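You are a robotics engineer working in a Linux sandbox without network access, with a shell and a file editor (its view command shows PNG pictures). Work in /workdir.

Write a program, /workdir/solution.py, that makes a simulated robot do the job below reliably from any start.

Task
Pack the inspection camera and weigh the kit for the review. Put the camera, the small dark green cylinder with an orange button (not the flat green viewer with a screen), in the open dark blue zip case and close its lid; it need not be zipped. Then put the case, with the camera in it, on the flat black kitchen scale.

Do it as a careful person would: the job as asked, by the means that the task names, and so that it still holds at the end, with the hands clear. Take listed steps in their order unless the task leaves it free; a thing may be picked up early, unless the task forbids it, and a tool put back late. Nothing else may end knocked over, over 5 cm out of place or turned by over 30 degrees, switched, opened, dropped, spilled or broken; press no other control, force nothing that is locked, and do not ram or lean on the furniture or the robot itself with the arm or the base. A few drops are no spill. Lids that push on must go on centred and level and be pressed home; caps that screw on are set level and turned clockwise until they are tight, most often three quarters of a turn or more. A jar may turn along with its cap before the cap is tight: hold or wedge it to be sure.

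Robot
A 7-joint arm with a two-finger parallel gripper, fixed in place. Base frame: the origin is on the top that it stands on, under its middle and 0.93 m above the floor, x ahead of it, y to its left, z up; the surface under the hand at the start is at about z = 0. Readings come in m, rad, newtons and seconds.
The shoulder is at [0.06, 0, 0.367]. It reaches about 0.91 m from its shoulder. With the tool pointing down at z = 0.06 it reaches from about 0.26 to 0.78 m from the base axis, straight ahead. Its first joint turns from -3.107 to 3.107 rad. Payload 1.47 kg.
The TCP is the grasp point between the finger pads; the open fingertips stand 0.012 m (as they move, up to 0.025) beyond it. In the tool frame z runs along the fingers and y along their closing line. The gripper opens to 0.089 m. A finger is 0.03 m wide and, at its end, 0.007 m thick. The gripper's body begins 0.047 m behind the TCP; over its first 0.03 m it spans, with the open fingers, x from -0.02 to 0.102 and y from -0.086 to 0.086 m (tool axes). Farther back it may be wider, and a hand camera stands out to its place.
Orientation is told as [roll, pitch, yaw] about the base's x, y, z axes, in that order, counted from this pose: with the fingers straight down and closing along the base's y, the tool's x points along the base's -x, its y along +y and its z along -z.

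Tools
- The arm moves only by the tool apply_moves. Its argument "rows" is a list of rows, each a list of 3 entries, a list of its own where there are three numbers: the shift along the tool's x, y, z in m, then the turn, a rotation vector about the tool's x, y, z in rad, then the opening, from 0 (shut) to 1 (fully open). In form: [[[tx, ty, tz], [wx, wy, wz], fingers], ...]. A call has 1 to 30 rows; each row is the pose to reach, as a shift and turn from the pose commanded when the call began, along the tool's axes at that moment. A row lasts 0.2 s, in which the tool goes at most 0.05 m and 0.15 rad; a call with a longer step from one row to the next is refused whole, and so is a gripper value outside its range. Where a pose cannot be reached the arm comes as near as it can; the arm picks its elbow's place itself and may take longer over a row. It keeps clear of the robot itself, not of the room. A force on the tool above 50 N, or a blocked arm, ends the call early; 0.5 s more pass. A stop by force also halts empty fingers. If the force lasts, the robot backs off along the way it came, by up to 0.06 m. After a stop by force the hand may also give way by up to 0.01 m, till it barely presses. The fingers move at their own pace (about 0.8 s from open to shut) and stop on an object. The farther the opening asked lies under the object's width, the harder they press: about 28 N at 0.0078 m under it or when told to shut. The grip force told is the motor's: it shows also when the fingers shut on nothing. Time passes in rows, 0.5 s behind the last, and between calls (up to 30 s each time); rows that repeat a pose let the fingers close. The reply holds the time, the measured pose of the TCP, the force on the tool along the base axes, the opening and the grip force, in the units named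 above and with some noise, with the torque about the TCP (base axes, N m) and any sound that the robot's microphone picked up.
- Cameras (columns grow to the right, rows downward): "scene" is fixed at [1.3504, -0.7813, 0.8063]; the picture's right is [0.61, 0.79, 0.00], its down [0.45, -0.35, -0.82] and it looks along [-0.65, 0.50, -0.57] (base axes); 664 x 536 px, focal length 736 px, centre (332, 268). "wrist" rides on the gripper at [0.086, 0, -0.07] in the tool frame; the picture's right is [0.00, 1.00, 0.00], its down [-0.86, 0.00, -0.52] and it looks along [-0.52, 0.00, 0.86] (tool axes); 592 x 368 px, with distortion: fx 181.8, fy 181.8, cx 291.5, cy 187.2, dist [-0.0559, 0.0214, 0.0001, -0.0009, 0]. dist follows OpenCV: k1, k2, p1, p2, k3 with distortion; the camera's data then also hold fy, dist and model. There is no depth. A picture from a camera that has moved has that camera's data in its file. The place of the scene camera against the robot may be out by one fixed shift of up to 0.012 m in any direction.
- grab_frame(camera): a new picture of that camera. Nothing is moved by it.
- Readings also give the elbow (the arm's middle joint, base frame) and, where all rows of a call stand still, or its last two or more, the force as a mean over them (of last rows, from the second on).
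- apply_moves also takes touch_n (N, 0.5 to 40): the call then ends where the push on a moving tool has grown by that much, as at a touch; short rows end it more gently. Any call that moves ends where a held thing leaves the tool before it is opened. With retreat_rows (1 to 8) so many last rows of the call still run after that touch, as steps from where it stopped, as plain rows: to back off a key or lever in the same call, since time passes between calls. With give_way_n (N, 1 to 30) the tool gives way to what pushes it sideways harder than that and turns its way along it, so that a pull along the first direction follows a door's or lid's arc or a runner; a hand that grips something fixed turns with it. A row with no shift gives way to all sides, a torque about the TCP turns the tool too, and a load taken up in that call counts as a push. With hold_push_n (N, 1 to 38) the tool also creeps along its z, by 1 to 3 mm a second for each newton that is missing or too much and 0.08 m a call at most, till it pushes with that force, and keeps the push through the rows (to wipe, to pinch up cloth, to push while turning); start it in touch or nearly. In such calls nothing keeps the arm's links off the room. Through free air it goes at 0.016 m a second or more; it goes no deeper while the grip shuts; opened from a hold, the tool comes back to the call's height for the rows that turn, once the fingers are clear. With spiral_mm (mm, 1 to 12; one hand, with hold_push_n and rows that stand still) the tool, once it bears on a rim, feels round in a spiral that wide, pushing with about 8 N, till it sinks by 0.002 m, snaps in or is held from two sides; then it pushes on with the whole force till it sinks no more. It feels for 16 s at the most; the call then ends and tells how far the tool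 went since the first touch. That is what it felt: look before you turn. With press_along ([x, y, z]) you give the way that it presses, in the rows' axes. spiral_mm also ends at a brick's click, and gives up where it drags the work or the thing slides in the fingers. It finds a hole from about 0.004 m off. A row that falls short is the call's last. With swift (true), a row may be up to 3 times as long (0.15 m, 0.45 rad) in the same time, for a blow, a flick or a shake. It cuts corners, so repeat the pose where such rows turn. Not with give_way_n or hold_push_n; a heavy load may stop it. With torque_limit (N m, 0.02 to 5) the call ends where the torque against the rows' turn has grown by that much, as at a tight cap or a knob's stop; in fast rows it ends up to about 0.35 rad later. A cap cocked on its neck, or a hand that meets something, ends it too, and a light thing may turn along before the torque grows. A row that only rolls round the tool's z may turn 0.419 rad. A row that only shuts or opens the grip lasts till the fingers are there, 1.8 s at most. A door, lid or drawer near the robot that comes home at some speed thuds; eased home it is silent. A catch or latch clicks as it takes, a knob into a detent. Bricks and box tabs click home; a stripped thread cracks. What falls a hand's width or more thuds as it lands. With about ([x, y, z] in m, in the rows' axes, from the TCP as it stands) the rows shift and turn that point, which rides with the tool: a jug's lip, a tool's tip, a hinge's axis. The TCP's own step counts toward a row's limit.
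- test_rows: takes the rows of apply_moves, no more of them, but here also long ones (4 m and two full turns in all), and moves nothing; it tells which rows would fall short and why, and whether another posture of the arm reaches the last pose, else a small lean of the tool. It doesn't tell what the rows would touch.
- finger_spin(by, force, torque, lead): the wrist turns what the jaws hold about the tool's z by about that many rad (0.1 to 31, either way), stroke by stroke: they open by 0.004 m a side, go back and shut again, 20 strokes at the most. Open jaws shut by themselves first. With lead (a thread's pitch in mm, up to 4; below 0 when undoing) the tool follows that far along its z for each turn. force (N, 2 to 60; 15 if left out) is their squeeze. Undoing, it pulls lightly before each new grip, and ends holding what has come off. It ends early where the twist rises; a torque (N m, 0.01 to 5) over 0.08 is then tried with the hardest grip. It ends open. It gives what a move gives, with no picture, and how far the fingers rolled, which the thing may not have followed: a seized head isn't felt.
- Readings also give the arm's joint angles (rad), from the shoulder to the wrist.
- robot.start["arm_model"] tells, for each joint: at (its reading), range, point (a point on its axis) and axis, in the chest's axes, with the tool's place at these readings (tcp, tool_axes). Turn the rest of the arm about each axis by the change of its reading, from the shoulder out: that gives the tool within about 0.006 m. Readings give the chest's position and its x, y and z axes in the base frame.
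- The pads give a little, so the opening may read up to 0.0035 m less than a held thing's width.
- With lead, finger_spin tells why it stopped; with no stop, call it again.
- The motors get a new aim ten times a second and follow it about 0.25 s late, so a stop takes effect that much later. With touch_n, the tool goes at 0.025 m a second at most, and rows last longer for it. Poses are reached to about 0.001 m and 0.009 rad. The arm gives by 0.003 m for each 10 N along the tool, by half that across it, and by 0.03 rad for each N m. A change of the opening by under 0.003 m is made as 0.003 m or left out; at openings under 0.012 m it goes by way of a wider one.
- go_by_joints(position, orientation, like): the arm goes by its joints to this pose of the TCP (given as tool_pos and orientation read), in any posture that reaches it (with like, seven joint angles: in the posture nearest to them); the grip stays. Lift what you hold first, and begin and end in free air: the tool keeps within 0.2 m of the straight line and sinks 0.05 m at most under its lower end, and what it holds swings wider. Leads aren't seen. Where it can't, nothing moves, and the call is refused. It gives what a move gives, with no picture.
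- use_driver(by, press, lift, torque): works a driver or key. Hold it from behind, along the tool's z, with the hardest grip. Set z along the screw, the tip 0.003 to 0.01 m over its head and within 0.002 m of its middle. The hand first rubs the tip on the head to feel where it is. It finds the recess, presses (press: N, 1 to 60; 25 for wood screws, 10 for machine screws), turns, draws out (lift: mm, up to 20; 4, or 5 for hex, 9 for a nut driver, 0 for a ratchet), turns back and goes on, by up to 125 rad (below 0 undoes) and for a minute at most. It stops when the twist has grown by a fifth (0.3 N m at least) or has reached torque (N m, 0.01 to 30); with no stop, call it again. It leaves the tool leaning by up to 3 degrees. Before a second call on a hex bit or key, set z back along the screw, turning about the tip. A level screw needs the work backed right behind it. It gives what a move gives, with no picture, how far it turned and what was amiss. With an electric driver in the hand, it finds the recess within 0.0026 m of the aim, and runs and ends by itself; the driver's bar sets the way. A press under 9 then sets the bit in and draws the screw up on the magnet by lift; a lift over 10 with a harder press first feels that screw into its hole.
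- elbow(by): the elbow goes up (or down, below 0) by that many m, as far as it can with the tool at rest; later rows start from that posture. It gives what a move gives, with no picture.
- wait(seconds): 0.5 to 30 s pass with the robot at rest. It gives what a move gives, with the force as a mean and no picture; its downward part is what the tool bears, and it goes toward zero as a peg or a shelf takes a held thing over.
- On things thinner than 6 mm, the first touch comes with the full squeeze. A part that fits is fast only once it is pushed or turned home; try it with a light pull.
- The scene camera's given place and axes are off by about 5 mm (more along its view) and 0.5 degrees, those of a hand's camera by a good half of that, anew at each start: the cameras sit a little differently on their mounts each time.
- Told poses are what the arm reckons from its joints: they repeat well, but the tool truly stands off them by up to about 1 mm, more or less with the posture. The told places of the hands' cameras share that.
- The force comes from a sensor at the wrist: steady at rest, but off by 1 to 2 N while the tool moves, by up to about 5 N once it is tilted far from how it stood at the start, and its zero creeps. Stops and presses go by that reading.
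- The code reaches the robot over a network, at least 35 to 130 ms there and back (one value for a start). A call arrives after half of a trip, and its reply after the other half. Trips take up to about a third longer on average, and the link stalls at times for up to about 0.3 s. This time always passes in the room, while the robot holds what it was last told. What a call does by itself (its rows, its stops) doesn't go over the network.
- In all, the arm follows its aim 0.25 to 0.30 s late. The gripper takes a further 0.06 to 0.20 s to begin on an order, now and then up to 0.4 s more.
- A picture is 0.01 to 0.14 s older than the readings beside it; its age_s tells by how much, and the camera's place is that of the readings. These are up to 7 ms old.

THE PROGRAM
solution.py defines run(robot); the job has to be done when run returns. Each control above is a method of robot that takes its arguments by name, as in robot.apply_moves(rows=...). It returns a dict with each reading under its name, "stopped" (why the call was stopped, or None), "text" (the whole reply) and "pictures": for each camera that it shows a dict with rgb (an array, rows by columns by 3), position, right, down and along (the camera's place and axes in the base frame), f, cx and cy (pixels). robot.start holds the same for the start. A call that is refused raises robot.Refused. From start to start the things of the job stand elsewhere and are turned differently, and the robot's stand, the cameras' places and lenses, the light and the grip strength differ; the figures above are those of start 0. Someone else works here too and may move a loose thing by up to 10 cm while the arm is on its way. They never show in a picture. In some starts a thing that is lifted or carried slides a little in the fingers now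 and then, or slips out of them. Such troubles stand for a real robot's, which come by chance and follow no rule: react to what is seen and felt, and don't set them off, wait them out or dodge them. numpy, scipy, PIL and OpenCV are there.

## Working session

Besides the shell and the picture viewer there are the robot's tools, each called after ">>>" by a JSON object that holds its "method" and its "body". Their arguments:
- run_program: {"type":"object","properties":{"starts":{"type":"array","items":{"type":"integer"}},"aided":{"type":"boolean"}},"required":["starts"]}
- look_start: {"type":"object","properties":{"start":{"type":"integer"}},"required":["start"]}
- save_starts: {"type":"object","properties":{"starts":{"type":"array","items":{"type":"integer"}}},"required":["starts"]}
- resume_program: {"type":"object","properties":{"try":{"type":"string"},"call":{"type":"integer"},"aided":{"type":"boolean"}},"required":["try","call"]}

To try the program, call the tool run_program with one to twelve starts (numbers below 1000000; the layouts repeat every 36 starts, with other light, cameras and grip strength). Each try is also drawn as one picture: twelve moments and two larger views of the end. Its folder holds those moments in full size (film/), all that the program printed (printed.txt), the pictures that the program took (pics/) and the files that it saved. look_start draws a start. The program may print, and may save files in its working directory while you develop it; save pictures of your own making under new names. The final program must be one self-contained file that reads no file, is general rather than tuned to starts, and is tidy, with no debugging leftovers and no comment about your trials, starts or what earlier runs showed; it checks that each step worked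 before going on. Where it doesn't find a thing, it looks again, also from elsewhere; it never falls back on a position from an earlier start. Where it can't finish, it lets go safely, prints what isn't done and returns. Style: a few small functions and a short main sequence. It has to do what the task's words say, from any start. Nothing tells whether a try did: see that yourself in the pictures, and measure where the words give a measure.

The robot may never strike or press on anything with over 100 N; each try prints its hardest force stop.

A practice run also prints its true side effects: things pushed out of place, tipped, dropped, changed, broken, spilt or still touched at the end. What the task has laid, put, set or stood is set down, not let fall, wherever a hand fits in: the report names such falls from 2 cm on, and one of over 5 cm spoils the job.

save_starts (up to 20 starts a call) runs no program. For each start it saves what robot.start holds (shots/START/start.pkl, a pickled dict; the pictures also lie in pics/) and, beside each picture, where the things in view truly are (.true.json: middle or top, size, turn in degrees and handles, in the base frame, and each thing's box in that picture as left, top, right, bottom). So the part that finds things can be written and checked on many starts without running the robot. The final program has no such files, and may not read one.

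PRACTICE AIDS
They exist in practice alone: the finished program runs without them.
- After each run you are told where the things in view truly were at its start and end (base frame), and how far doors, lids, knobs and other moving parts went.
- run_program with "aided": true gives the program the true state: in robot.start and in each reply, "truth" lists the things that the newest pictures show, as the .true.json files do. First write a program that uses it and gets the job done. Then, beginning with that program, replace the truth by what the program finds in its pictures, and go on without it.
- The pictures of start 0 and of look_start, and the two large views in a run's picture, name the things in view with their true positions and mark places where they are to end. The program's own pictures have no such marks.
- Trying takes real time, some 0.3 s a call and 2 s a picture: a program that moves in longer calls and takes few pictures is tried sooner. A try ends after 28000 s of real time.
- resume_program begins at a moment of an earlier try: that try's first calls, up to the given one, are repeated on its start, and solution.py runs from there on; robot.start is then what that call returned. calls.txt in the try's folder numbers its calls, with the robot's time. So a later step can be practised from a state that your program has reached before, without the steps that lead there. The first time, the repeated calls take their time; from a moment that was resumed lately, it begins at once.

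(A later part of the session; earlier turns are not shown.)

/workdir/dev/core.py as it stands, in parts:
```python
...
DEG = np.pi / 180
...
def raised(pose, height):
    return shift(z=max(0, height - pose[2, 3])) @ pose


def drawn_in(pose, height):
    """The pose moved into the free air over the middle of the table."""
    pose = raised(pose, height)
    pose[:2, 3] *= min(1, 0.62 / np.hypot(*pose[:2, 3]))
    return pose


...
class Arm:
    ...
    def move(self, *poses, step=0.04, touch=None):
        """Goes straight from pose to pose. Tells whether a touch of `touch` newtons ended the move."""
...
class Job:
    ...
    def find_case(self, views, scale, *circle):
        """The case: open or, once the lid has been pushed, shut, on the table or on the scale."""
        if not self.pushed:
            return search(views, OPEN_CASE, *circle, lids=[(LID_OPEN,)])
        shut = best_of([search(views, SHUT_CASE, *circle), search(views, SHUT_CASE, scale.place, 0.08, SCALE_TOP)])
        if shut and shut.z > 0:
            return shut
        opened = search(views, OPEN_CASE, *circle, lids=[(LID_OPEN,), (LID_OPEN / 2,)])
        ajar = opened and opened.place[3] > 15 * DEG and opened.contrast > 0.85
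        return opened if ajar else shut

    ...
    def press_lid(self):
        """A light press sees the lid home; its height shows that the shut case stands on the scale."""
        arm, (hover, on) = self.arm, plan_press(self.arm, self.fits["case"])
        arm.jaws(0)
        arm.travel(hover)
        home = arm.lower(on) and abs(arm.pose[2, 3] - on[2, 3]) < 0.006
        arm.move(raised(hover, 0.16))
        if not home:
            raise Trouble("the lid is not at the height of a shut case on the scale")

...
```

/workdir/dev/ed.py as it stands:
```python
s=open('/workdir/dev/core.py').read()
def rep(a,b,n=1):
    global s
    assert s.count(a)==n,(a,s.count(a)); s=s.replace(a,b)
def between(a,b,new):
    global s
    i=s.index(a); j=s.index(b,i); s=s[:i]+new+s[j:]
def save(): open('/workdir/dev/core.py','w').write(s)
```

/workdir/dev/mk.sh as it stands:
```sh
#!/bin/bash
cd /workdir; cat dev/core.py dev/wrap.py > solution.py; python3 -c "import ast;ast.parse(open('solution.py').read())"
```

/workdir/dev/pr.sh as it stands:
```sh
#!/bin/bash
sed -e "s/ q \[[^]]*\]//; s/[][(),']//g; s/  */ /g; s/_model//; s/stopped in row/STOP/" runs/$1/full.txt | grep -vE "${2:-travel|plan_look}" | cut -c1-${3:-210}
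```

View /workdir/runs/015_start82/film.png

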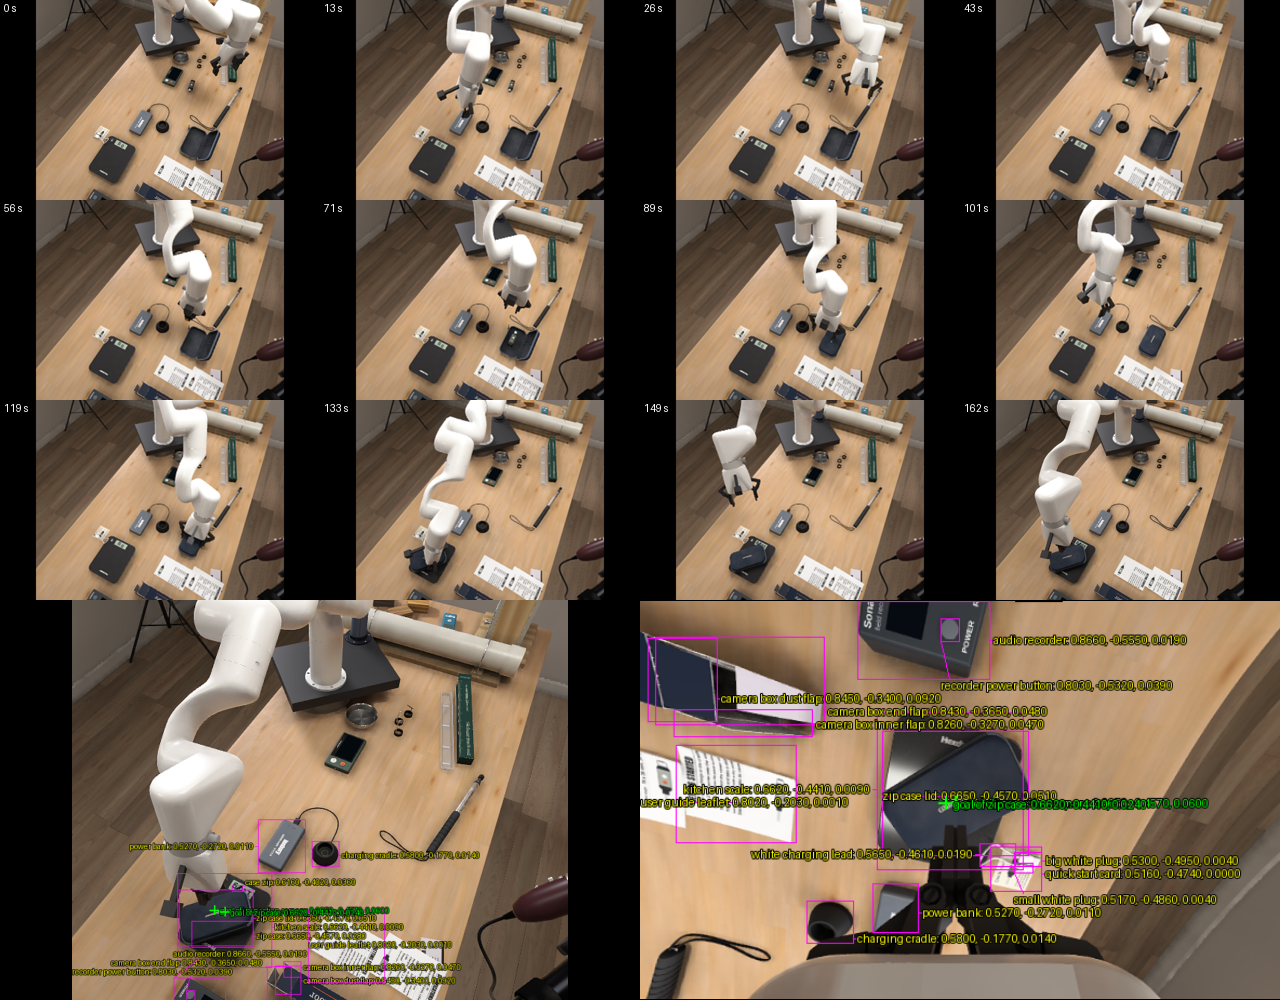

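```bash
cd /workdir; bash dev/pr.sh 015_start82 "travel|plan_look|jaws" 230 | sed -n '/plan_grip/,$p' | sed -e 's/camera 0.69.*p case/case/' | cut -c1-170
```

```text
 PLAN plan_grip cost 3.21 best 0.99 tilt 20 0.666 -0.454 -180
 PIC 11 weigh/approach camera 0.687 -0.064 0.016 -140.0 p case 0.699 -0.069 0.01 -137.0 se lid 0.699 -0.069 0.033 -0.0 scale 0.662 -0.441 0.009 -134.0
 FIT shut_case 0.698 -0.0681 222.7 z0.0 c=0.92 col=0.95 seen=1.00
 NOTE shut_case 0.698 -0.0681 222.7 z0.0 c=0.92 col=0.95 seen=1.00
 PLAN plan_carry cost 0.08 best 0.08 tilt 20 11110001
115.3 weigh/grip_case/move 0.6842 -0.0524 0.0664 -0. 0.35 2.31 F 0.3 0.1 0.3 open 0.0888 
118.6 weigh/grip_case/move 0.6945 -0.0654 0.0201 0. 0.35 2.32 F 0.4 -0.1 0.3 open 0.0888 
 PIC 12 weigh camera 0.686 -0.065 0.016 -151.0 p case 0.698 -0.07 0.01 -137.0 se lid 0.698 -0.07 0.033 -0.0 scale 0.662 -0.441 0.009 -134.0
121.3 _run_code/weigh/move 0.6943 -0.0636 0.0601 0. 0.34 2.32 F 0.2 -0.2 -1.3 open 0.0828 
 PIC 13 weigh camera 0.687 -0.064 0.056 -21.0 p case 0.699 -0.069 0.05 -137.0 se lid 0.699 -0.069 0.073 0.0 scale 0.662 -0.441 0.009 -134.0
 SAG 0
123.3 _run_code/weigh/move 0.6906 -0.1187 0.0596 0. 0.35 2.21 F 0.5 0.1 -0.9 open 0.0828 
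 PIC 14 weigh camera 0.683 -0.118 0.055 16.0 p case 0.694 -0.124 0.049 -144.0 se lid 0.694 -0.124 0.073 -0.0 scale 0.662 -0.441 0.009 -134.0
 SAG 0
124.7 _run_code/weigh/move 0.6866 -0.1752 0.0607 0. 0.35 2.11 F 0.3 -0.4 -0.6 open 0.0828 
 PIC 15 weigh camera 0.679 -0.173 0.056 -23.0 p case 0.69 -0.18 0.049 -149.0 se lid 0.69 -0.18 0.073 -0.0 scale 0.662 -0.441 0.009 -134.0
 SAG 0
125.9 _run_code/weigh/move 0.6828 -0.2276 0.0608 -0. 0.35 2. F 0.7 0.3 -1.3 open 0.0828 
 PIC 16 weigh camera 0.675 -0.227 0.056 -27.0 p case 0.684 -0.235 0.05 -156.0 se lid 0.684 -0.235 0.073 0.0 scale 0.662 -0.441 0.009 -134.0
 SAG 0
127.3 _run_code/weigh/move 0.6775 -0.2849 0.06 0. 0.35 1.89 F 0.5 -0.2 -0.9 open 0.0828 
 PIC 17 weigh camera 0.67 -0.282 0.056 -10.0 p case 0.679 -0.291 0.049 -162.0 se lid 0.679 -0.291 0.073 0.0 scale 0.662 -0.441 0.009 -134.0
 SAG 0
128.6 _run_code/weigh/move 0.674 -0.34 0.0602 -0. 0.35 1.79 F 0.3 0.0 -1.3 open 0.0828 
 PIC 18 weigh camera 0.667 -0.336 0.056 149.0 p case 0.675 -0.346 0.049 -167.0 se lid 0.675 -0.346 0.073 0.0 scale 0.662 -0.441 0.009 -134.0
 SAG 0
129.9 _run_code/weigh/move 0.6696 -0.394 0.0604 -0. 0.35 1.67 F 0.4 0.0 -1.0 open 0.0828 
 PIC 19 weigh camera 0.663 -0.389 0.056 -94.0 p case 0.67 -0.4 0.049 -174.0 se lid 0.67 -0.4 0.073 0.0 scale 0.662 -0.441 0.009 -134.0
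 SAG 0
131.1 _run_code/weigh/move 0.6672 -0.4489 0.06 -0. 0.34 1.58 F 0.5 0.5 -1.2 open 0.0828 
 PIC 20 weigh camera 0.661 -0.444 0.055 -89.0 p case 0.666 -0.456 0.049 -179.0 se lid 0.666 -0.456 0.073 0.0 scale 0.662 -0.441 0.009 -134.0
 SAG 0
133.4 weigh/lower/move 0.6644 -0.4506 0.0386 0. 0.35 1.57 F 0.3 -0.4 0.5 open 0.0828 STOP 8: TOUCH; the commanded pose now lies on the rows line 
136.9 weigh/let_go/move 0.6643 -0.438 0.0756 0. 0.35 1.57 F 0.0 0.0 -0.2 open 0.0888 
137.7 weigh/let_go/move 0.6633 -0.4265 0.1013 0. 0.35 1.57 F 0.0 0.4 -1.0 open 0.0888 
 PIC 21 check_case/look_at camera 0.659 -0.445 0.034 4.0 p case 0.664 -0.457 0.028 -180.0 se lid 0.664 -0.457 0.051 0.0 scale 0.662 -0.441 0.009 -134.0
 PIC 22 check_case/look_at camera 0.659 -0.445 0.034 4.0 p case 0.664 -0.457 0.028 -180.0 se lid 0.664 -0.457 0.051 0.0 scale 0.662 -0.441 0.009 -134.0
 SEARCH scale scale 0.6609 -0.4407 225.3 z0.0 c=0.84 col=0.84 seen=2.00 | next 0.3s
 SEARCH shut_case None | next shut_case 0.6721 -0.4653 -3.2 z0.0 c=0.57 col=0.97 seen=2.00 0.3s
 SEARCH shut_case shut_case 0.661 -0.4551 179.7 z0.018 c=0.86 col=0.95 seen=2.00 | next shut_case 0.6318 -0.4226 86. z0.018 c=0.48 col=0.57 seen=2.00 0.2s
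 NOTE shut_case 0.661 -0.4551 179.7 z0.018 c=0.86 col=0.95 seen=2.00
 NOTE scale 0.6609 -0.4407 225.3 z0.0 c=0.84 col=0.84 seen=2.00
 PLAN plan_press cost 10.06 best 10.06 tilt 15 
160.6 press_lid/lower/move 0.6554 -0.4524 0.0845 0. 0.26 2.61 F 0.8 0.5 0.8 open 0.0 STOP 7: TOUCH; the commanded pose now lies on the rows line 
161.8 _run_code/press_lid/move 0.6549 -0.452 0.1598 -0. 0.26 2.61 F 0.5 -0.1 0.2 open 0.0 
The camera is in the shut case and the case is on the scale.
mount -0.9 -0.2 -0.2
```

```bash
cd /workdir/dev; python3 - <<'E'
from ed import *
rep("""        ajar = opened and opened.place[3] > 15 * DEG and opened.contrast > 0.85
""","""        ajar = opened and opened.place[3] > 15 * DEG and opened.contrast > (shut.contrast + 0.02 if shut else 0.8)
""")
rep("""        arm.move(raised(hover, 0.16))
""","""        arm.move(raised(hover, 0.135), drawn_in(hover, 0.22))
""")
save()
E
cd ..; bash dev/mk.sh
```

```text
(no output)
```

>>> {"method": "run_program", "body": {"starts": [117,86,87,88,89], "aided": true}}

```text
start 117: the program ran to its end; ended at 169 s after 98 calls; force stops 0; side effects: none; picture: runs/016_start117/film.png
truly, at the start (base frame, m): inspection camera middle [0.395, 0.058, 0.013], turned -37.0 degrees; zip case middle [0.77, -0.068, 0.01], turned -40.0 degrees; zip case lid middle [0.713, -0.021, 0.052], turned to 115.0 degrees (shut 0.0, open 178.0); kitchen scale middle [0.714, -0.438, 0.009], turned -136.0 degrees; cradle lead middle [0.483, -0.146, 0.003]; viewer power button middle [0.335, -0.041, 0.019], slid to -0.0 (shut 0.0, open 0.002); viewer still button middle [0.315, -0.061, 0.019], slid to -0.0 (shut 0.0, open 0.002); cradle plug middle [0.474, -0.219, 0.011], turned 135.0 degrees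; camera light button middle [0.395, 0.058, 0.026], slid to -0.0 (shut 0.0, open 0.002); camera power button middle [0.382, 0.068, 0.026], slid to -0.0 (shut 0.0, open 0.002); charging cradle middle [0.58, -0.177, 0.014], turned -45.0 degrees; lid pocket cord middle [0.687, -0.059, 0.054]; camera viewer middle [0.29, -0.014, 0.009], turned -50.0 degrees; lid pocket cord middle [0.695, -0.049, 0.054]; power bank middle [0.527, -0.272, 0.011], turned 135.0 degrees; lid pocket cord middle [0.704, -0.039, 0.054]
truly, at the end (base frame, m): zip case middle [0.732, -0.454, 0.028], turned -92.0 degrees; zip case lid middle [0.732, -0.454, 0.051], turned to 0.0 degrees (shut 0.0, open 178.0); kitchen scale middle [0.714, -0.438, 0.009], turned -136.0 degrees; power bank middle [0.527, -0.272, 0.011], turned 135.0 degrees; cradle plug middle [0.474, -0.219, 0.011], turned 135.0 degrees; kitchen scale tare button middle [0.632, -0.422, 0.019], slid to -0.0 (shut 0.0, open 0.002); white charging lead middle [0.565, -0.451, 0.002]; charging cradle middle [0.58, -0.177, 0.014], turned -45.0 degrees; quick start card middle [0.516, -0.474, 0.0], turned -45.0 degrees; small white plug middle [0.517, -0.486, 0.004], turned -119.0 degrees; big white plug middle [0.53, -0.495, 0.004], turned -131.0 degrees; cradle lead middle [0.483, -0.146, 0.003]; case zip middle [0.675, -0.502, 0.036], slid to 0.0 (shut 0.104, open 0.0); camera box dust flap middle [0.845, -0.34, 0.092], turned to 88.8 degrees (shut 0.0, open 140.0); camera box inner flap middle [0.826, -0.327, 0.047], turned to 93.0 degrees (shut 0.0, open 150.0); camera box end flap middle [0.843, -0.365, 0.048], turned to 90.0 degrees (shut 0.0, open 160.0)
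truly, parts that move: zip case lid turns from 0 (shut) to 178 (open) degrees: 115 at the start, -0 to 115 on the way, 0 at the end; viewer power button slides from 0 (shut) to 2 (open) mm: -0 at the start, -0 to -0 on the way, -0 at the end; viewer still button slides from 0 (shut) to 2 (open) mm: -0 at the start, -0 to -0 on the way, -0 at the end; camera light button slides from 0 (shut) to 2 (open) mm: -0 at the start, -0 to -0 on the way, -0 at the end; camera power button slides from 0 (shut) to 2 (open) mm: -0 at the start, -0 to -0 on the way, -0 at the end; stick tip section slides from 0 (shut) to 218 (open) mm: 0 at the start, 0 to 0 on the way, 0 at the end; stick first section slides from 0 (shut) to 218 (open) mm: 0 at the start, 0 to 0 on the way, 0 at the end; stick second section slides from 0 (shut) to 218 (open) mm: 0 at the start, 0 to 0 on the way, 0 at the end
The camera is in the shut case, and the case is on the scale.

start 86: the program ran to its end; ended at 158 s after 96 calls; force stops 0; side effects: none; picture: runs/016_start86/film.png
truly, at the start (base frame, m): inspection camera middle [0.395, 0.058, 0.013], turned -37.0 degrees; zip case middle [0.77, -0.068, 0.01], turned -40.0 degrees; zip case lid middle [0.713, -0.021, 0.052], turned to 115.0 degrees (shut 0.0, open 178.0); kitchen scale middle [0.707, -0.417, 0.009], turned 54.0 degrees; cradle plug middle [0.474, -0.219, 0.011], turned 135.0 degrees; power bank middle [0.527, -0.272, 0.011], turned 135.0 degrees; cradle lead middle [0.483, -0.146, 0.003]; charging cradle middle [0.58, -0.177, 0.014], turned -45.0 degrees; lid pocket cord middle [0.687, -0.06, 0.054]; lid pocket cord middle [0.695, -0.05, 0.054]; viewer power button middle [0.335, -0.041, 0.019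], slid to -0.0 (shut 0.0, open 0.002); viewer still button middle [0.315, -0.062, 0.019], slid to -0.0 (shut 0.0, open 0.002); lid pocket cord middle [0.704, -0.04, 0.054]; lid pocket cord middle [0.714, -0.027, 0.054]; white charging lead middle [0.564, -0.452, 0.002]; wrist cord middle [0.625, 0.017, 0.002]
truly, at the end (base frame, m): zip case middle [0.692, -0.408, 0.028], turned -66.0 degrees; zip case lid middle [0.692, -0.408, 0.051], turned to 0.0 degrees (shut 0.0, open 178.0); kitchen scale middle [0.707, -0.417, 0.009], turned 54.0 degrees; power bank middle [0.527, -0.272, 0.011], turned 135.0 degrees; cradle plug middle [0.474, -0.219, 0.011], turned 135.0 degrees; charging cradle middle [0.58, -0.177, 0.014], turned -45.0 degrees; white charging lead middle [0.564, -0.452, 0.002]; quick start card middle [0.516, -0.474, 0.0], turned -45.0 degrees; case zip middle [0.662, -0.475, 0.036], slid to 0.0 (shut 0.104, open 0.0); small white plug middle [0.517, -0.486, 0.004], turned -119.0 degrees; cradle lead middle [0.483, -0.146, 0.003]; big white plug middle [0.529, -0.495, 0.004], turned -131.0 degrees; camera box dust flap middle [0.845, -0.34, 0.092], turned to 88.8 degrees (shut 0.0, open 140.0); camera box inner flap middle [0.826, -0.327, 0.047], turned to 93.0 degrees (shut 0.0, open 150.0); kitchen scale tare button middle [0.791, -0.418, 0.019], slid to -0.0 (shut 0.0, open 0.002); camera box end flap middle [0.843, -0.365, 0.048], turned to 90.0 degrees (shut 0.0, open 160.0)
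truly, parts that move: zip case lid turns from 0 (shut) to 178 (open) degrees: 115 at the start, -0 to 115.1 on the way, 0 at the end; viewer power button slides from 0 (shut) to 2 (open) mm: -0 at the start, -0 to -0 on the way, -0 at the end; viewer still button slides from 0 (shut) to 2 (open) mm: -0 at the start, -0 to -0 on the way, -0 at the end; camera light button slides from 0 (shut) to 2 (open) mm: -0 at the start, -0 to -0 on the way, -0 at the end; camera power button slides from 0 (shut) to 2 (open) mm: -0 at the start, -0 to -0 on the way, -0 at the end; stick tip section slides from 0 (shut) to 218 (open) mm: 0 at the start, 0 to 0 on the way, 0 at the end; stick first section slides from 0 (shut) to 218 (open) mm: 0 at the start, 0 to 0 on the way, 0 at the end; stick second section slides from 0 (shut) to 218 (open) mm: 0 at the start, 0 to 0 on the way, 0 at the end
The camera is in the shut case, and the case is on the scale.

start 87: the program ran to its end; ended at 158 s after 98 calls; force stops 0; side effects: none; picture: runs/016_start87/film.png
truly, at the start (base frame, m): inspection camera middle [0.36, 0.093, 0.013], turned -37.0 degrees; zip case middle [0.734, -0.033, 0.01], turned -40.0 degrees; zip case lid middle [0.678, 0.014, 0.052], turned to 115.0 degrees (shut 0.0, open 178.0); kitchen scale middle [0.63, -0.384, 0.009], turned 30.0 degrees; camera light button middle [0.36, 0.093, 0.026], slid to -0.0 (shut 0.0, open 0.002); camera power button middle [0.346, 0.104, 0.026], slid to -0.0 (shut 0.0, open 0.002); telescopic stick middle [0.553, 0.216, 0.01], turned 147.0 degrees; stick tip section middle [0.53, 0.251, 0.01], slid to 0.0 (shut 0.0, open 0.218); wrist cord middle [0.59, 0.052, 0.002]; viewer power button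 middle [0.3, -0.006, 0.019], slid to -0.0 (shut 0.0, open 0.002); lid pocket cord middle [0.652, -0.024, 0.054]; lid pocket cord middle [0.66, -0.014, 0.054]; lid pocket cord middle [0.668, -0.004, 0.054]; lid pocket cord middle [0.678, 0.008, 0.054]; viewer still button middle [0.279, -0.026, 0.019], slid to -0.0 (shut 0.0, open 0.002); camera viewer middle [0.255, 0.021, 0.009], turned -50.0 degrees
truly, at the end (base frame, m): zip case middle [0.632, -0.385, 0.028], turned -45.0 degrees; zip case lid middle [0.632, -0.385, 0.051], turned to -0.0 degrees (shut 0.0, open 178.0); kitchen scale middle [0.63, -0.384, 0.009], turned 30.0 degrees; power bank middle [0.492, -0.237, 0.011], turned 135.0 degrees; white charging lead middle [0.527, -0.414, 0.004]; case zip middle [0.627, -0.459, 0.036], slid to 0.0 (shut 0.104, open 0.0); quick start card middle [0.481, -0.438, 0.0], turned -45.0 degrees; small white plug middle [0.481, -0.451, 0.004], turned -129.0 degrees; big white plug middle [0.494, -0.46, 0.004], turned -113.0 degrees; cradle plug middle [0.438, -0.183, 0.011], turned 135.0 degrees; charging cradle middle [0.544, -0.141, 0.014], turned -45.0 degrees; kitchen scale tare button middle [0.707, -0.419, 0.019], slid to -0.0 (shut 0.0, open 0.002); camera box dust flap middle [0.81, -0.304, 0.092], turned to 88.8 degrees (shut 0.0, open 140.0); cradle lead middle [0.448, -0.11, 0.003]; camera box inner flap middle [0.79, -0.291, 0.047], turned to 93.0 degrees (shut 0.0, open 150.0); camera box end flap middle [0.807, -0.329, 0.048], turned to 90.0 degrees (shut 0.0, open 160.0)
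truly, parts that move: zip case lid turns from 0 (shut) to 178 (open) degrees: 115 at the start, -0 to 115 on the way, -0 at the end; camera light button slides from 0 (shut) to 2 (open) mm: -0 at the start, -0 to -0 on the way, -0 at the end; camera power button slides from 0 (shut) to 2 (open) mm: -0 at the start, -0 to -0 on the way, -0 at the end; stick tip section slides from 0 (shut) to 218 (open) mm: 0 at the start, 0 to 0 on the way, 0 at the end; viewer power button slides from 0 (shut) to 2 (open) mm: -0 at the start, -0 to -0 on the way, -0 at the end; viewer still button slides from 0 (shut) to 2 (open) mm: -0 at the start, -0 to -0 on the way, -0 at the end; stick first section slides from 0 (shut) to 218 (open) mm: 0 at the start, 0 to 0 on the way, 0 at the end; camera box dust flap turns from 0 (shut) to 140 (open) degrees: 88.8 at the start, 88.8 to 88.8 on the way, 88.8 at the end
The camera is in the shut case, and the case is on the scale.

start 88: the program ran to its end; ended at 199 s after 126 calls; force stops 0; side effects: none; picture: runs/016_start88/film.png
truly, at the start (base frame, m): inspection camera middle [0.36, 0.093, 0.013], turned -37.0 degrees; zip case middle [0.642, -0.094, 0.01], turned -131.0 degrees; zip case lid middle [0.69, -0.039, 0.052], turned to 114.8 degrees (shut 0.0, open 178.0); kitchen scale middle [0.64, -0.358, 0.009], turned -117.0 degrees; camera light button middle [0.36, 0.093, 0.026], slid to -0.0 (shut 0.0, open 0.002); camera power button middle [0.346, 0.104, 0.026], slid to -0.0 (shut 0.0, open 0.002); lid pocket cord middle [0.653, -0.012, 0.054]; wrist cord middle [0.59, 0.052, 0.002]; viewer power button middle [0.3, -0.006, 0.019], slid to -0.0 (shut 0.0, open 0.002); lid pocket cord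 middle [0.663, -0.021, 0.054]; telescopic stick middle [0.553, 0.216, 0.01], turned 147.0 degrees; lid pocket cord middle [0.672, -0.029, 0.054]; stick tip section middle [0.53, 0.251, 0.01], slid to 0.0 (shut 0.0, open 0.218); viewer still button middle [0.279, -0.026, 0.019], slid to -0.0 (shut 0.0, open 0.002); case zip middle [0.569, -0.095, 0.018], slid to 0.0 (shut 0.104, open 0.0); cradle lead middle [0.448, -0.11, 0.003]
truly, at the end (base frame, m): zip case middle [0.642, -0.365, 0.028], turned 169.0 degrees; zip case lid middle [0.642, -0.365, 0.051], turned to -0.0 degrees (shut 0.0, open 178.0); kitchen scale middle [0.64, -0.358, 0.009], turned -117.0 degrees; case zip middle [0.606, -0.301, 0.036], slid to 0.0 (shut 0.104, open 0.0); kitchen scale tare button middle [0.557, -0.371, 0.019], slid to -0.0 (shut 0.0, open 0.002); power bank middle [0.492, -0.237, 0.011], turned 135.0 degrees; white charging lead middle [0.531, -0.418, 0.003]; quick start card middle [0.481, -0.438, 0.0], turned -45.0 degrees; cradle plug middle [0.438, -0.183, 0.011], turned 135.0 degrees; small white plug middle [0.481, -0.451, 0.004], turned -138.0 degrees; big white plug middle [0.494, -0.459, 0.004], turned -144.0 degrees; charging cradle middle [0.544, -0.141, 0.014], turned -45.0 degrees; camera box dust flap middle [0.81, -0.304, 0.092], turned to 88.8 degrees (shut 0.0, open 140.0); camera box inner flap middle [0.79, -0.291, 0.047], turned to 93.0 degrees (shut 0.0, open 150.0); cradle lead middle [0.448, -0.11, 0.003]; camera box end flap middle [0.807, -0.329, 0.048], turned to 90.0 degrees (shut 0.0, open 160.0)
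truly, parts that move: zip case lid turns from 0 (shut) to 178 (open) degrees: 114.8 at the start, -0 to 114.9 on the way, -0 at the end; camera light button slides from 0 (shut) to 2 (open) mm: -0 at the start, -0 to -0 on the way, -0 at the end; camera power button slides from 0 (shut) to 2 (open) mm: -0 at the start, -0 to -0 on the way, -0 at the end; viewer power button slides from 0 (shut) to 2 (open) mm: -0 at the start, -0 to -0 on the way, -0 at the end; stick tip section slides from 0 (shut) to 218 (open) mm: 0 at the start, 0 to 0 on the way, 0 at the end; viewer still button slides from 0 (shut) to 2 (open) mm: -0 at the start, -0 to -0 on the way, -0 at the end; case zip slides from 104 (shut) to 0 (open) mm: 0 at the start, 0 to 0 on the way, 0 at the end; stick first section slides from 0 (shut) to 218 (open) mm: 0 at the start, 0 to 0 on the way, 0 at the end
Trouble: the case is sliding in the fingers.
The camera is in the shut case, and the case is on the scale.

start 89: the program ran to its end; ended at 177 s after 110 calls; force stops 0; side effects: none; picture: runs/016_start89/film.png
truly, at the start (base frame, m): inspection camera middle [0.395, 0.058, 0.013], turned -37.0 degrees; zip case middle [0.672, -0.121, 0.01], turned 53.0 degrees; zip case lid middle [0.628, -0.18, 0.052], turned to 114.8 degrees (shut 0.0, open 178.0); kitchen scale middle [0.702, -0.357, 0.009], turned 40.0 degrees; camera light button middle [0.395, 0.058, 0.026], slid to -0.0 (shut 0.0, open 0.002); camera power button middle [0.382, 0.068, 0.026], slid to -0.0 (shut 0.0, open 0.002); viewer power button middle [0.335, -0.041, 0.019], slid to -0.0 (shut 0.0, open 0.002); viewer still button middle [0.315, -0.061, 0.019], slid to -0.0 (shut 0.0, open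 0.002); cradle lead middle [0.483, -0.146, 0.003]; camera viewer middle [0.29, -0.014, 0.009], turned -50.0 degrees; wrist cord middle [0.625, 0.017, 0.002]; cradle plug middle [0.474, -0.219, 0.011], turned 135.0 degrees; charging cradle middle [0.58, -0.177, 0.014], turned -45.0 degrees; telescopic stick middle [0.588, 0.181, 0.01], turned 147.0 degrees; power bank middle [0.527, -0.272, 0.011], turned 135.0 degrees; stick tip section middle [0.565, 0.215, 0.01], slid to 0.0 (shut 0.0, open 0.218)
truly, at the end (base frame, m): zip case middle [0.693, -0.348, 0.028], turned 115.0 degrees; zip case lid middle [0.693, -0.348, 0.051], turned to 0.0 degrees (shut 0.0, open 178.0); kitchen scale middle [0.702, -0.357, 0.009], turned 40.0 degrees; power bank middle [0.527, -0.272, 0.011], turned 135.0 degrees; cradle plug middle [0.474, -0.219, 0.011], turned 135.0 degrees; charging cradle middle [0.58, -0.177, 0.014], turned -45.0 degrees; case zip middle [0.722, -0.281, 0.036], slid to 0.0 (shut 0.104, open 0.0); cradle lead middle [0.483, -0.146, 0.003]; white charging lead middle [0.564, -0.452, 0.002]; quick start card middle [0.516, -0.474, 0.0], turned -45.0 degrees; small white plug middle [0.517, -0.486, 0.004], turned -153.0 degrees; big white plug middle [0.53, -0.495, 0.004], turned -131.0 degrees; kitchen scale tare button middle [0.784, -0.378, 0.019], slid to -0.0 (shut 0.0, open 0.002); camera box dust flap middle [0.845, -0.34, 0.092], turned to 88.8 degrees (shut 0.0, open 140.0); camera box inner flap middle [0.826, -0.327, 0.047], turned to 93.0 degrees (shut 0.0, open 150.0); user guide leaflet middle [0.802, -0.203, 0.001], its own corners [[0.716, -0.213, 0.0], [0.726, -0.223, 0.001], [0.83, -0.129, 0.001], [0.82, -0.119, 0.0]], 57% lying open
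truly, parts that move: zip case lid turns from 0 (shut) to 178 (open) degrees: 114.8 at the start, -0 to 114.8 on the way, 0 at the end; camera light button slides from 0 (shut) to 2 (open) mm: -0 at the start, -0 to -0 on the way, -0 at the end; camera power button slides from 0 (shut) to 2 (open) mm: -0 at the start, -0 to -0 on the way, -0 at the end; viewer power button slides from 0 (shut) to 2 (open) mm: -0 at the start, -0 to -0 on the way, -0 at the end; viewer still button slides from 0 (shut) to 2 (open) mm: -0 at the start, -0 to -0 on the way, -0 at the end; stick tip section slides from 0 (shut) to 218 (open) mm: 0 at the start, 0 to 0 on the way, 0 at the end; stick first section slides from 0 (shut) to 218 (open) mm: 0 at the start, 0 to 0 on the way, 0 at the end; stick second section slides from 0 (shut) to 218 (open) mm: 0 at the start, 0 to 0 on the way, 0 at the end
Trouble: the thing slipped out of the fingers.
The camera is in the shut case, and the case is on the scale.
```

```bash
cd /workdir; python3 dev/sm.py 016; bash dev/pr.sh 016_start88 "travel|plan_look|jaws|FIT|NOTE|survey/look" 230 | sed -n '/plan_grip/,$p' | sed -e 's/camera 0.*p case/case/' | cut -c1-150; echo; bash dev/pr.sh 016_start89 "plan_look|jaws|FIT|NOTE" 230 | grep -B8 -A6 Trouble | cut -c1-170
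```

```text
016_start117 scale:0.79/0.91/1.94(n0.36) open_:0.75/0.76/0.43(n0.39) camer:0.86/0.92/1.00(n0.40) sleev:0.72/1.00/1.00(n0.00) shut_:0.78/0.95/0.98(n0.53) | drop:9.29/10 pick:-0.05/10 drop:8.29/10 push:4.64/30 grip:10.60/40 carry:0.16/40 press:14.36/30 F2 sag 0,0,0,0,0,0,0,0
016_start86 scale:0.85/0.88/1.92(n0.27) open_:0.80/0.68/0.38(n0.35) camer:0.87/1.00/1.00(n0.48) sleev:0.78/1.00/1.00(n0.00) shut_:0.86/0.95/1.00(n0.58) | drop:9.29/10 pick:-0.05/10 drop:8.29/10 push:4.91/30 grip:7.39/20 carry:0.09/20 press:9.55/15 F2 sag 0,0,0,0,0,0,0
016_start87 scale:0.82/0.68/1.00(n0.00) open_:0.87/0.44/0.43(n0.38) camer:0.86/1.00/1.00(n0.46) sleev:0.79/1.00/1.00(n0.00) shut_:0.89/0.95/1.00(n0.60) | drop:3.58/20 pick:-0.08/20 drop:1.58/20 push:1.14/15 grip:2.55/10 carry:0.05/10 press:3.08/30 F4 sag 0,0,0,0,0,0,0,0
016_start88 scale:0.84/0.82/1.00(n0.28) open_:0.90/0.75/0.36(n0.54) camer:0.80/1.00/1.00(n0.39) sleev:0.75/1.00/1.00(n0.00) shut_:0.86/0.93/1.00(n0.48) | drop:0.00/0 pick:-0.00/0 push:0.00/0 grip:0.52/0 carry:0.14/0 grip:0.42/0 carry:0.08/0 press:2.84/15 F3 sag 0,0,0,19,0,0,0,0,2
016_start89 scale:0.78/0.81/2.00(n0.39) open_:0.82/0.47/0.40(n0.47) camer:0.81/1.00/1.00(n0.50) sleev:0.76/1.00/3.58(n0.00) shut_:0.84/0.95/1.00(n0.51) | drop:0.00/0 pick:-0.00/0 push:0.00/0 grip:1.48/10 carry:0.29/10 press:5.97/15 F2 sag 0,0,4,4,4,4
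 PLAN plan_grip cost 0.52 best 0.52 tilt 0 0.641 -0.358 168
 PIC 11 weigh/approach case 0.64 -0.097 0.01 -132.0 se lid 0.64 -0.097 0.033 -0.0 scale 0.64 -0.358 0.009 -117.0
 PLAN plan_carry cost 0.14 best 0.14 tilt 0 110001
111.2 weigh/grip_case/move 0.6372 -0.097 0.0661 -0. 0. -0.72 F 0.5 -0.3 0.1 open 0.0887 
114.4 weigh/grip_case/move 0.637 -0.0979 0.0154 -0. 0. -0.72 F 0.4 -0.3 0.3 open 0.0887 
 PIC 12 weigh case 0.638 -0.098 0.01 -131.0 se lid 0.638 -0.098 0.033 -0.0 scale 0.64 -0.358 0.009 -117.0
117.4 _run_code/weigh/move 0.6362 -0.0975 0.0554 -0. 0. -0.72 F 0.8 0.3 -1.0 open 0.0828 
 PIC 13 weigh case 0.638 -0.098 0.049 -131.0 se lid 0.638 -0.098 0.073 -0.0 scale 0.64 -0.358 0.009 -117.0
 SAG 0
118.4 _run_code/weigh/move 0.6525 -0.152 0.0556 -0. 0. -0.93 F 0.8 0.2 -1.1 open 0.0828 
 PIC 14 weigh case 0.654 -0.153 0.049 -143.0 se lid 0.654 -0.153 0.073 -0.0 scale 0.64 -0.358 0.009 -117.0
 SAG 0
119.5 _run_code/weigh/move 0.6634 -0.2096 0.0561 0. -0. -1.14 F 0.7 0.0 -0.9 open 0.0828 
 PIC 15 weigh case 0.665 -0.211 0.05 -156.0 se lid 0.665 -0.211 0.074 -0.0 scale 0.64 -0.358 0.009 -117.0
 SAG 0
120.7 _run_code/weigh/move 0.6633 -0.2633 0.0568 0. 0. -1.35 F 0.7 -0.3 -0.2 open 0.0836 
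 PIC 16 weigh case 0.664 -0.265 0.029 -167.0 se lid 0.665 -0.264 0.056 4.0 scale 0.64 -0.358 0.009 -117.0
 SAG 19
Trouble: the case is sliding in the fingers.
122.8 _run_code/recover/back_off/move 0.6522 -0.1535 0.0558 -0. -0. -0.94 F 0.8 0.1 -0.2 open 0.0836 
124.7 recover/back_off/lower/move 0.6523 -0.1541 0.0377 -0. 0. -0.94 F 0.5 -0.9 1.0 open 0.0836 STOP 7: TOUCH; the commanded pose now lies on the rows
127.5 recover/back_off/let_go/move 0.6525 -0.1534 0.0774 -0. 0. -0.94 F 0.5 0.2 0.3 open 0.0887 
128.3 recover/back_off/let_go/move 0.6525 -0.1536 0.1072 -0. 0. -0.94 F 0.8 0.0 0.0 open 0.0887 
 SEARCH scale scale 0.6412 -0.3578 243.6 z0.0 c=0.93 col=0.92 seen=1.46 | next 1.0s
 SEARCH shut_case shut_case 0.655 -0.1541 36.9 z0.0 c=0.96 col=0.95 seen=3.00 | next shut_case 0.7108 -0.1742 105.2 z0.0 c=0.46 col=0.56 seen=2.69 0.5
 SEARCH shut_case None | next 0.0s
 SEARCH open_case open_case 0.6534 -0.1552 217.5 -2.5 z0.0 c=0.95 col=0.97 seen=1.65 | next 5.2s
 PLAN plan_grip cost 0.42 best 0.42 tilt 0 0.641 -0.358 169
 PIC 20 weigh/approach case 0.654 -0.154 0.01 -143.0 se lid 0.654 -0.154 0.035 2.5 scale 0.64 -0.358 0.009 -117.0
 PLAN plan_carry cost 0.08 best 0.08 tilt 0 10001
161.0 weigh/grip_case/move 0.6505 -0.154 0.0654 -0. 0. -0.94 F 0.6 0.2 0.3 open 0.0887 
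164.2 weigh/grip_case/move 0.651 -0.153 0.0156 0. -0. -0.93 F 0.7 0.0 0.3 open 0.0887 
 PIC 21 weigh case 0.653 -0.155 0.01 -143.0 se lid 0.653 -0.154 0.034 0.9 scale 0.64 -0.358 0.009 -117.0
167.2 _run_code/weigh/move 0.6502 -0.1534 0.0555 0. 0. -0.94 F 0.8 -0.1 -1.1 open 0.0831 
 PIC 22 weigh case 0.652 -0.155 0.049 -144.0 se lid 0.652 -0.155 0.074 0.8 scale 0.64 -0.358 0.009 -117.0
 SAG 0
168.3 _run_code/weigh/move 0.6493 -0.2056 0.0555 -0. 0. -1.14 F 0.8 0.1 -0.8 open 0.0831 
 PIC 23 weigh case 0.651 -0.207 0.049 -155.0 se lid 0.652 -0.207 0.074 0.8 scale 0.64 -0.358 0.009 -117.0
 SAG 0
169.4 _run_code/weigh/move 0.6464 -0.2547 0.0573 0. -0. -1.35 F 0.9 -0.2 -0.8 open 0.0831 
 PIC 24 weigh case 0.647 -0.257 0.051 -167.0 se lid 0.648 -0.257 0.076 0.8 scale 0.64 -0.358 0.009 -117.0
 SAG 0
170.5 _run_code/weigh/move 0.6433 -0.306 0.0563 0. -0. -1.56 F 1.2 0.1 -1.1 open 0.0828 
 PIC 25 weigh case 0.644 -0.308 0.05 -179.0 se lid 0.644 -0.308 0.074 0.8 scale 0.64 -0.358 0.009 -117.0
 SAG 0
171.8 _run_code/weigh/move 0.6409 -0.3584 0.0547 0. 0. -1.77 F 0.6 -0.1 -1.0 open 0.0828 
 PIC 26 weigh case 0.64 -0.364 0.049 168.0 se lid 0.64 -0.364 0.073 0.7 scale 0.64 -0.358 0.009 -117.0
 SAG 2
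174.0 weigh/lower/move 0.6412 -0.3585 0.0339 -0. 0. -1.77 F 0.7 -0.2 0.0 open 0.0828 STOP 8: TOUCH; the commanded pose now lies on the rows line 
176.6 weigh/let_go/move 0.6408 -0.3584 0.074 -0. 0. -1.77 F 0.5 0.1 -0.4 open 0.0887 
177.6 weigh/let_go/move 0.6411 -0.3583 0.1047 0. 0. -1.77 F 0.8 0.0 0.5 open 0.0887 
 PIC 27 check_case/look_at case 0.642 -0.364 0.028 169.0 se lid 0.642 -0.364 0.052 0.4 scale 0.64 -0.358 0.009 -117.0
 PIC 28 check_case/look_at case 0.642 -0.364 0.028 169.0 se lid 0.642 -0.364 0.052 0.4 scale 0.64 -0.358 0.009 -117.0
 SEARCH scale scale 0.6376 -0.3565 243.3 z0.0 c=0.84 col=0.82 seen=2.00 | next 0.2s
 SEARCH shut_case None | next shut_case 0.6481 -0.3697 168.5 z0.0 c=0.50 col=0.97 seen=2.00 0.2s
 SEARCH shut_case shut_case 0.6376 -0.3618 168. z0.018 c=0.86 col=0.96 seen=2.00 | next 0.2s
 PLAN plan_press cost 2.84 best 2.84 tilt 15 
197.2 press_lid/lower/move 0.6336 -0.3669 0.0841 0. 0.26 -2.3 F 0.8 0.0 0.9 open 0.0 STOP 8: TOUCH; the commanded pose now lies on the rows line 
199.1 _run_code/press_lid/move 0.5372 -0.3096 0.2202 -0. 0.26 -2.31 F 0.6 0.1 0.3 open 0.0 
The camera is in the shut case and the case is on the scale.
mount -0.8 0.6 0. 

45.0 pack/pick_camera/move 0.3845 0.0646 0.107 0. 0. 2.49 F -0.1 0.1 -0.3 open 0.026 
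 PLAN plan_drop cost 0.00 best 0.00 tilt 0 0
46.0 pack/approach/travel/move 0.3848 0.0649 0.1358 0. 0. 2.49 F -0.1 0.1 -0.4 open 0.026 
52.6 pack/approach/travel/move 0.6113 -0.1079 0.1354 0. -0. -0.67 F 0.0 0.1 -0.4 open 0.026 
53.9 pack/approach/travel/move 0.6728 -0.1186 0.114 -0. 0. -0.66 F -0.4 -0.2 -0.3 open 0.026 
 PIC 6 pack/approach camera 0.664 -0.113 0.096 142.0 p case 0.672 -0.121 0.01 53.0 se lid 0.628 -0.18 0.052 114.8 scale 0.702 -0.357 0.009 40.0
54.9 _run_code/pack/move 0.674 -0.1193 0.1134 -0. 0. -0.66 F -0.2 0.2 -0.2 open 0.026 
57.9 pack/lower/move 0.674 -0.1188 0.062 -0. 0. -0.66 F -0.2 0.1 -0.3 open 0.0 STOP 13: the held thing left the tool; the commanded pose is 
Trouble: the thing slipped out of the fingers.
60.7 recover/back_off/let_go/move 0.6736 -0.119 0.1021 -0. 0. -0.66 F 0.1 -0.3 -0.4 open 0.0139 
61.6 recover/back_off/let_go/move 0.6745 -0.1186 0.1321 -0. 0. -0.66 F -0.1 -0.3 -0.2 open 0.0139 
64.7 survey/look_at/travel/move 0.6106 -0.1079 0.2003 0. 0. -0.66 F 0.0 -0.2 0.1 open 0.0883 
67.5 survey/look_at/travel 0.6062 -0.1311 0.24 -0. -0. -2.62 F 0.1 0.2 -0.4 open 0.0883 
68.5 survey/look_at/travel/move 0.6394 -0.1388 0.2398 -0. -0. -2.62 F 0.1 0.2 -0.2 open 0.0883 
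 PIC 7 survey/look_at camera 0.666 -0.113 0.016 -141.0 p case 0.672 -0.121 0.01 53.0 se lid 0.628 -0.18 0.052 114.8 scale 0.702 -0.357 0.009 40.0
```

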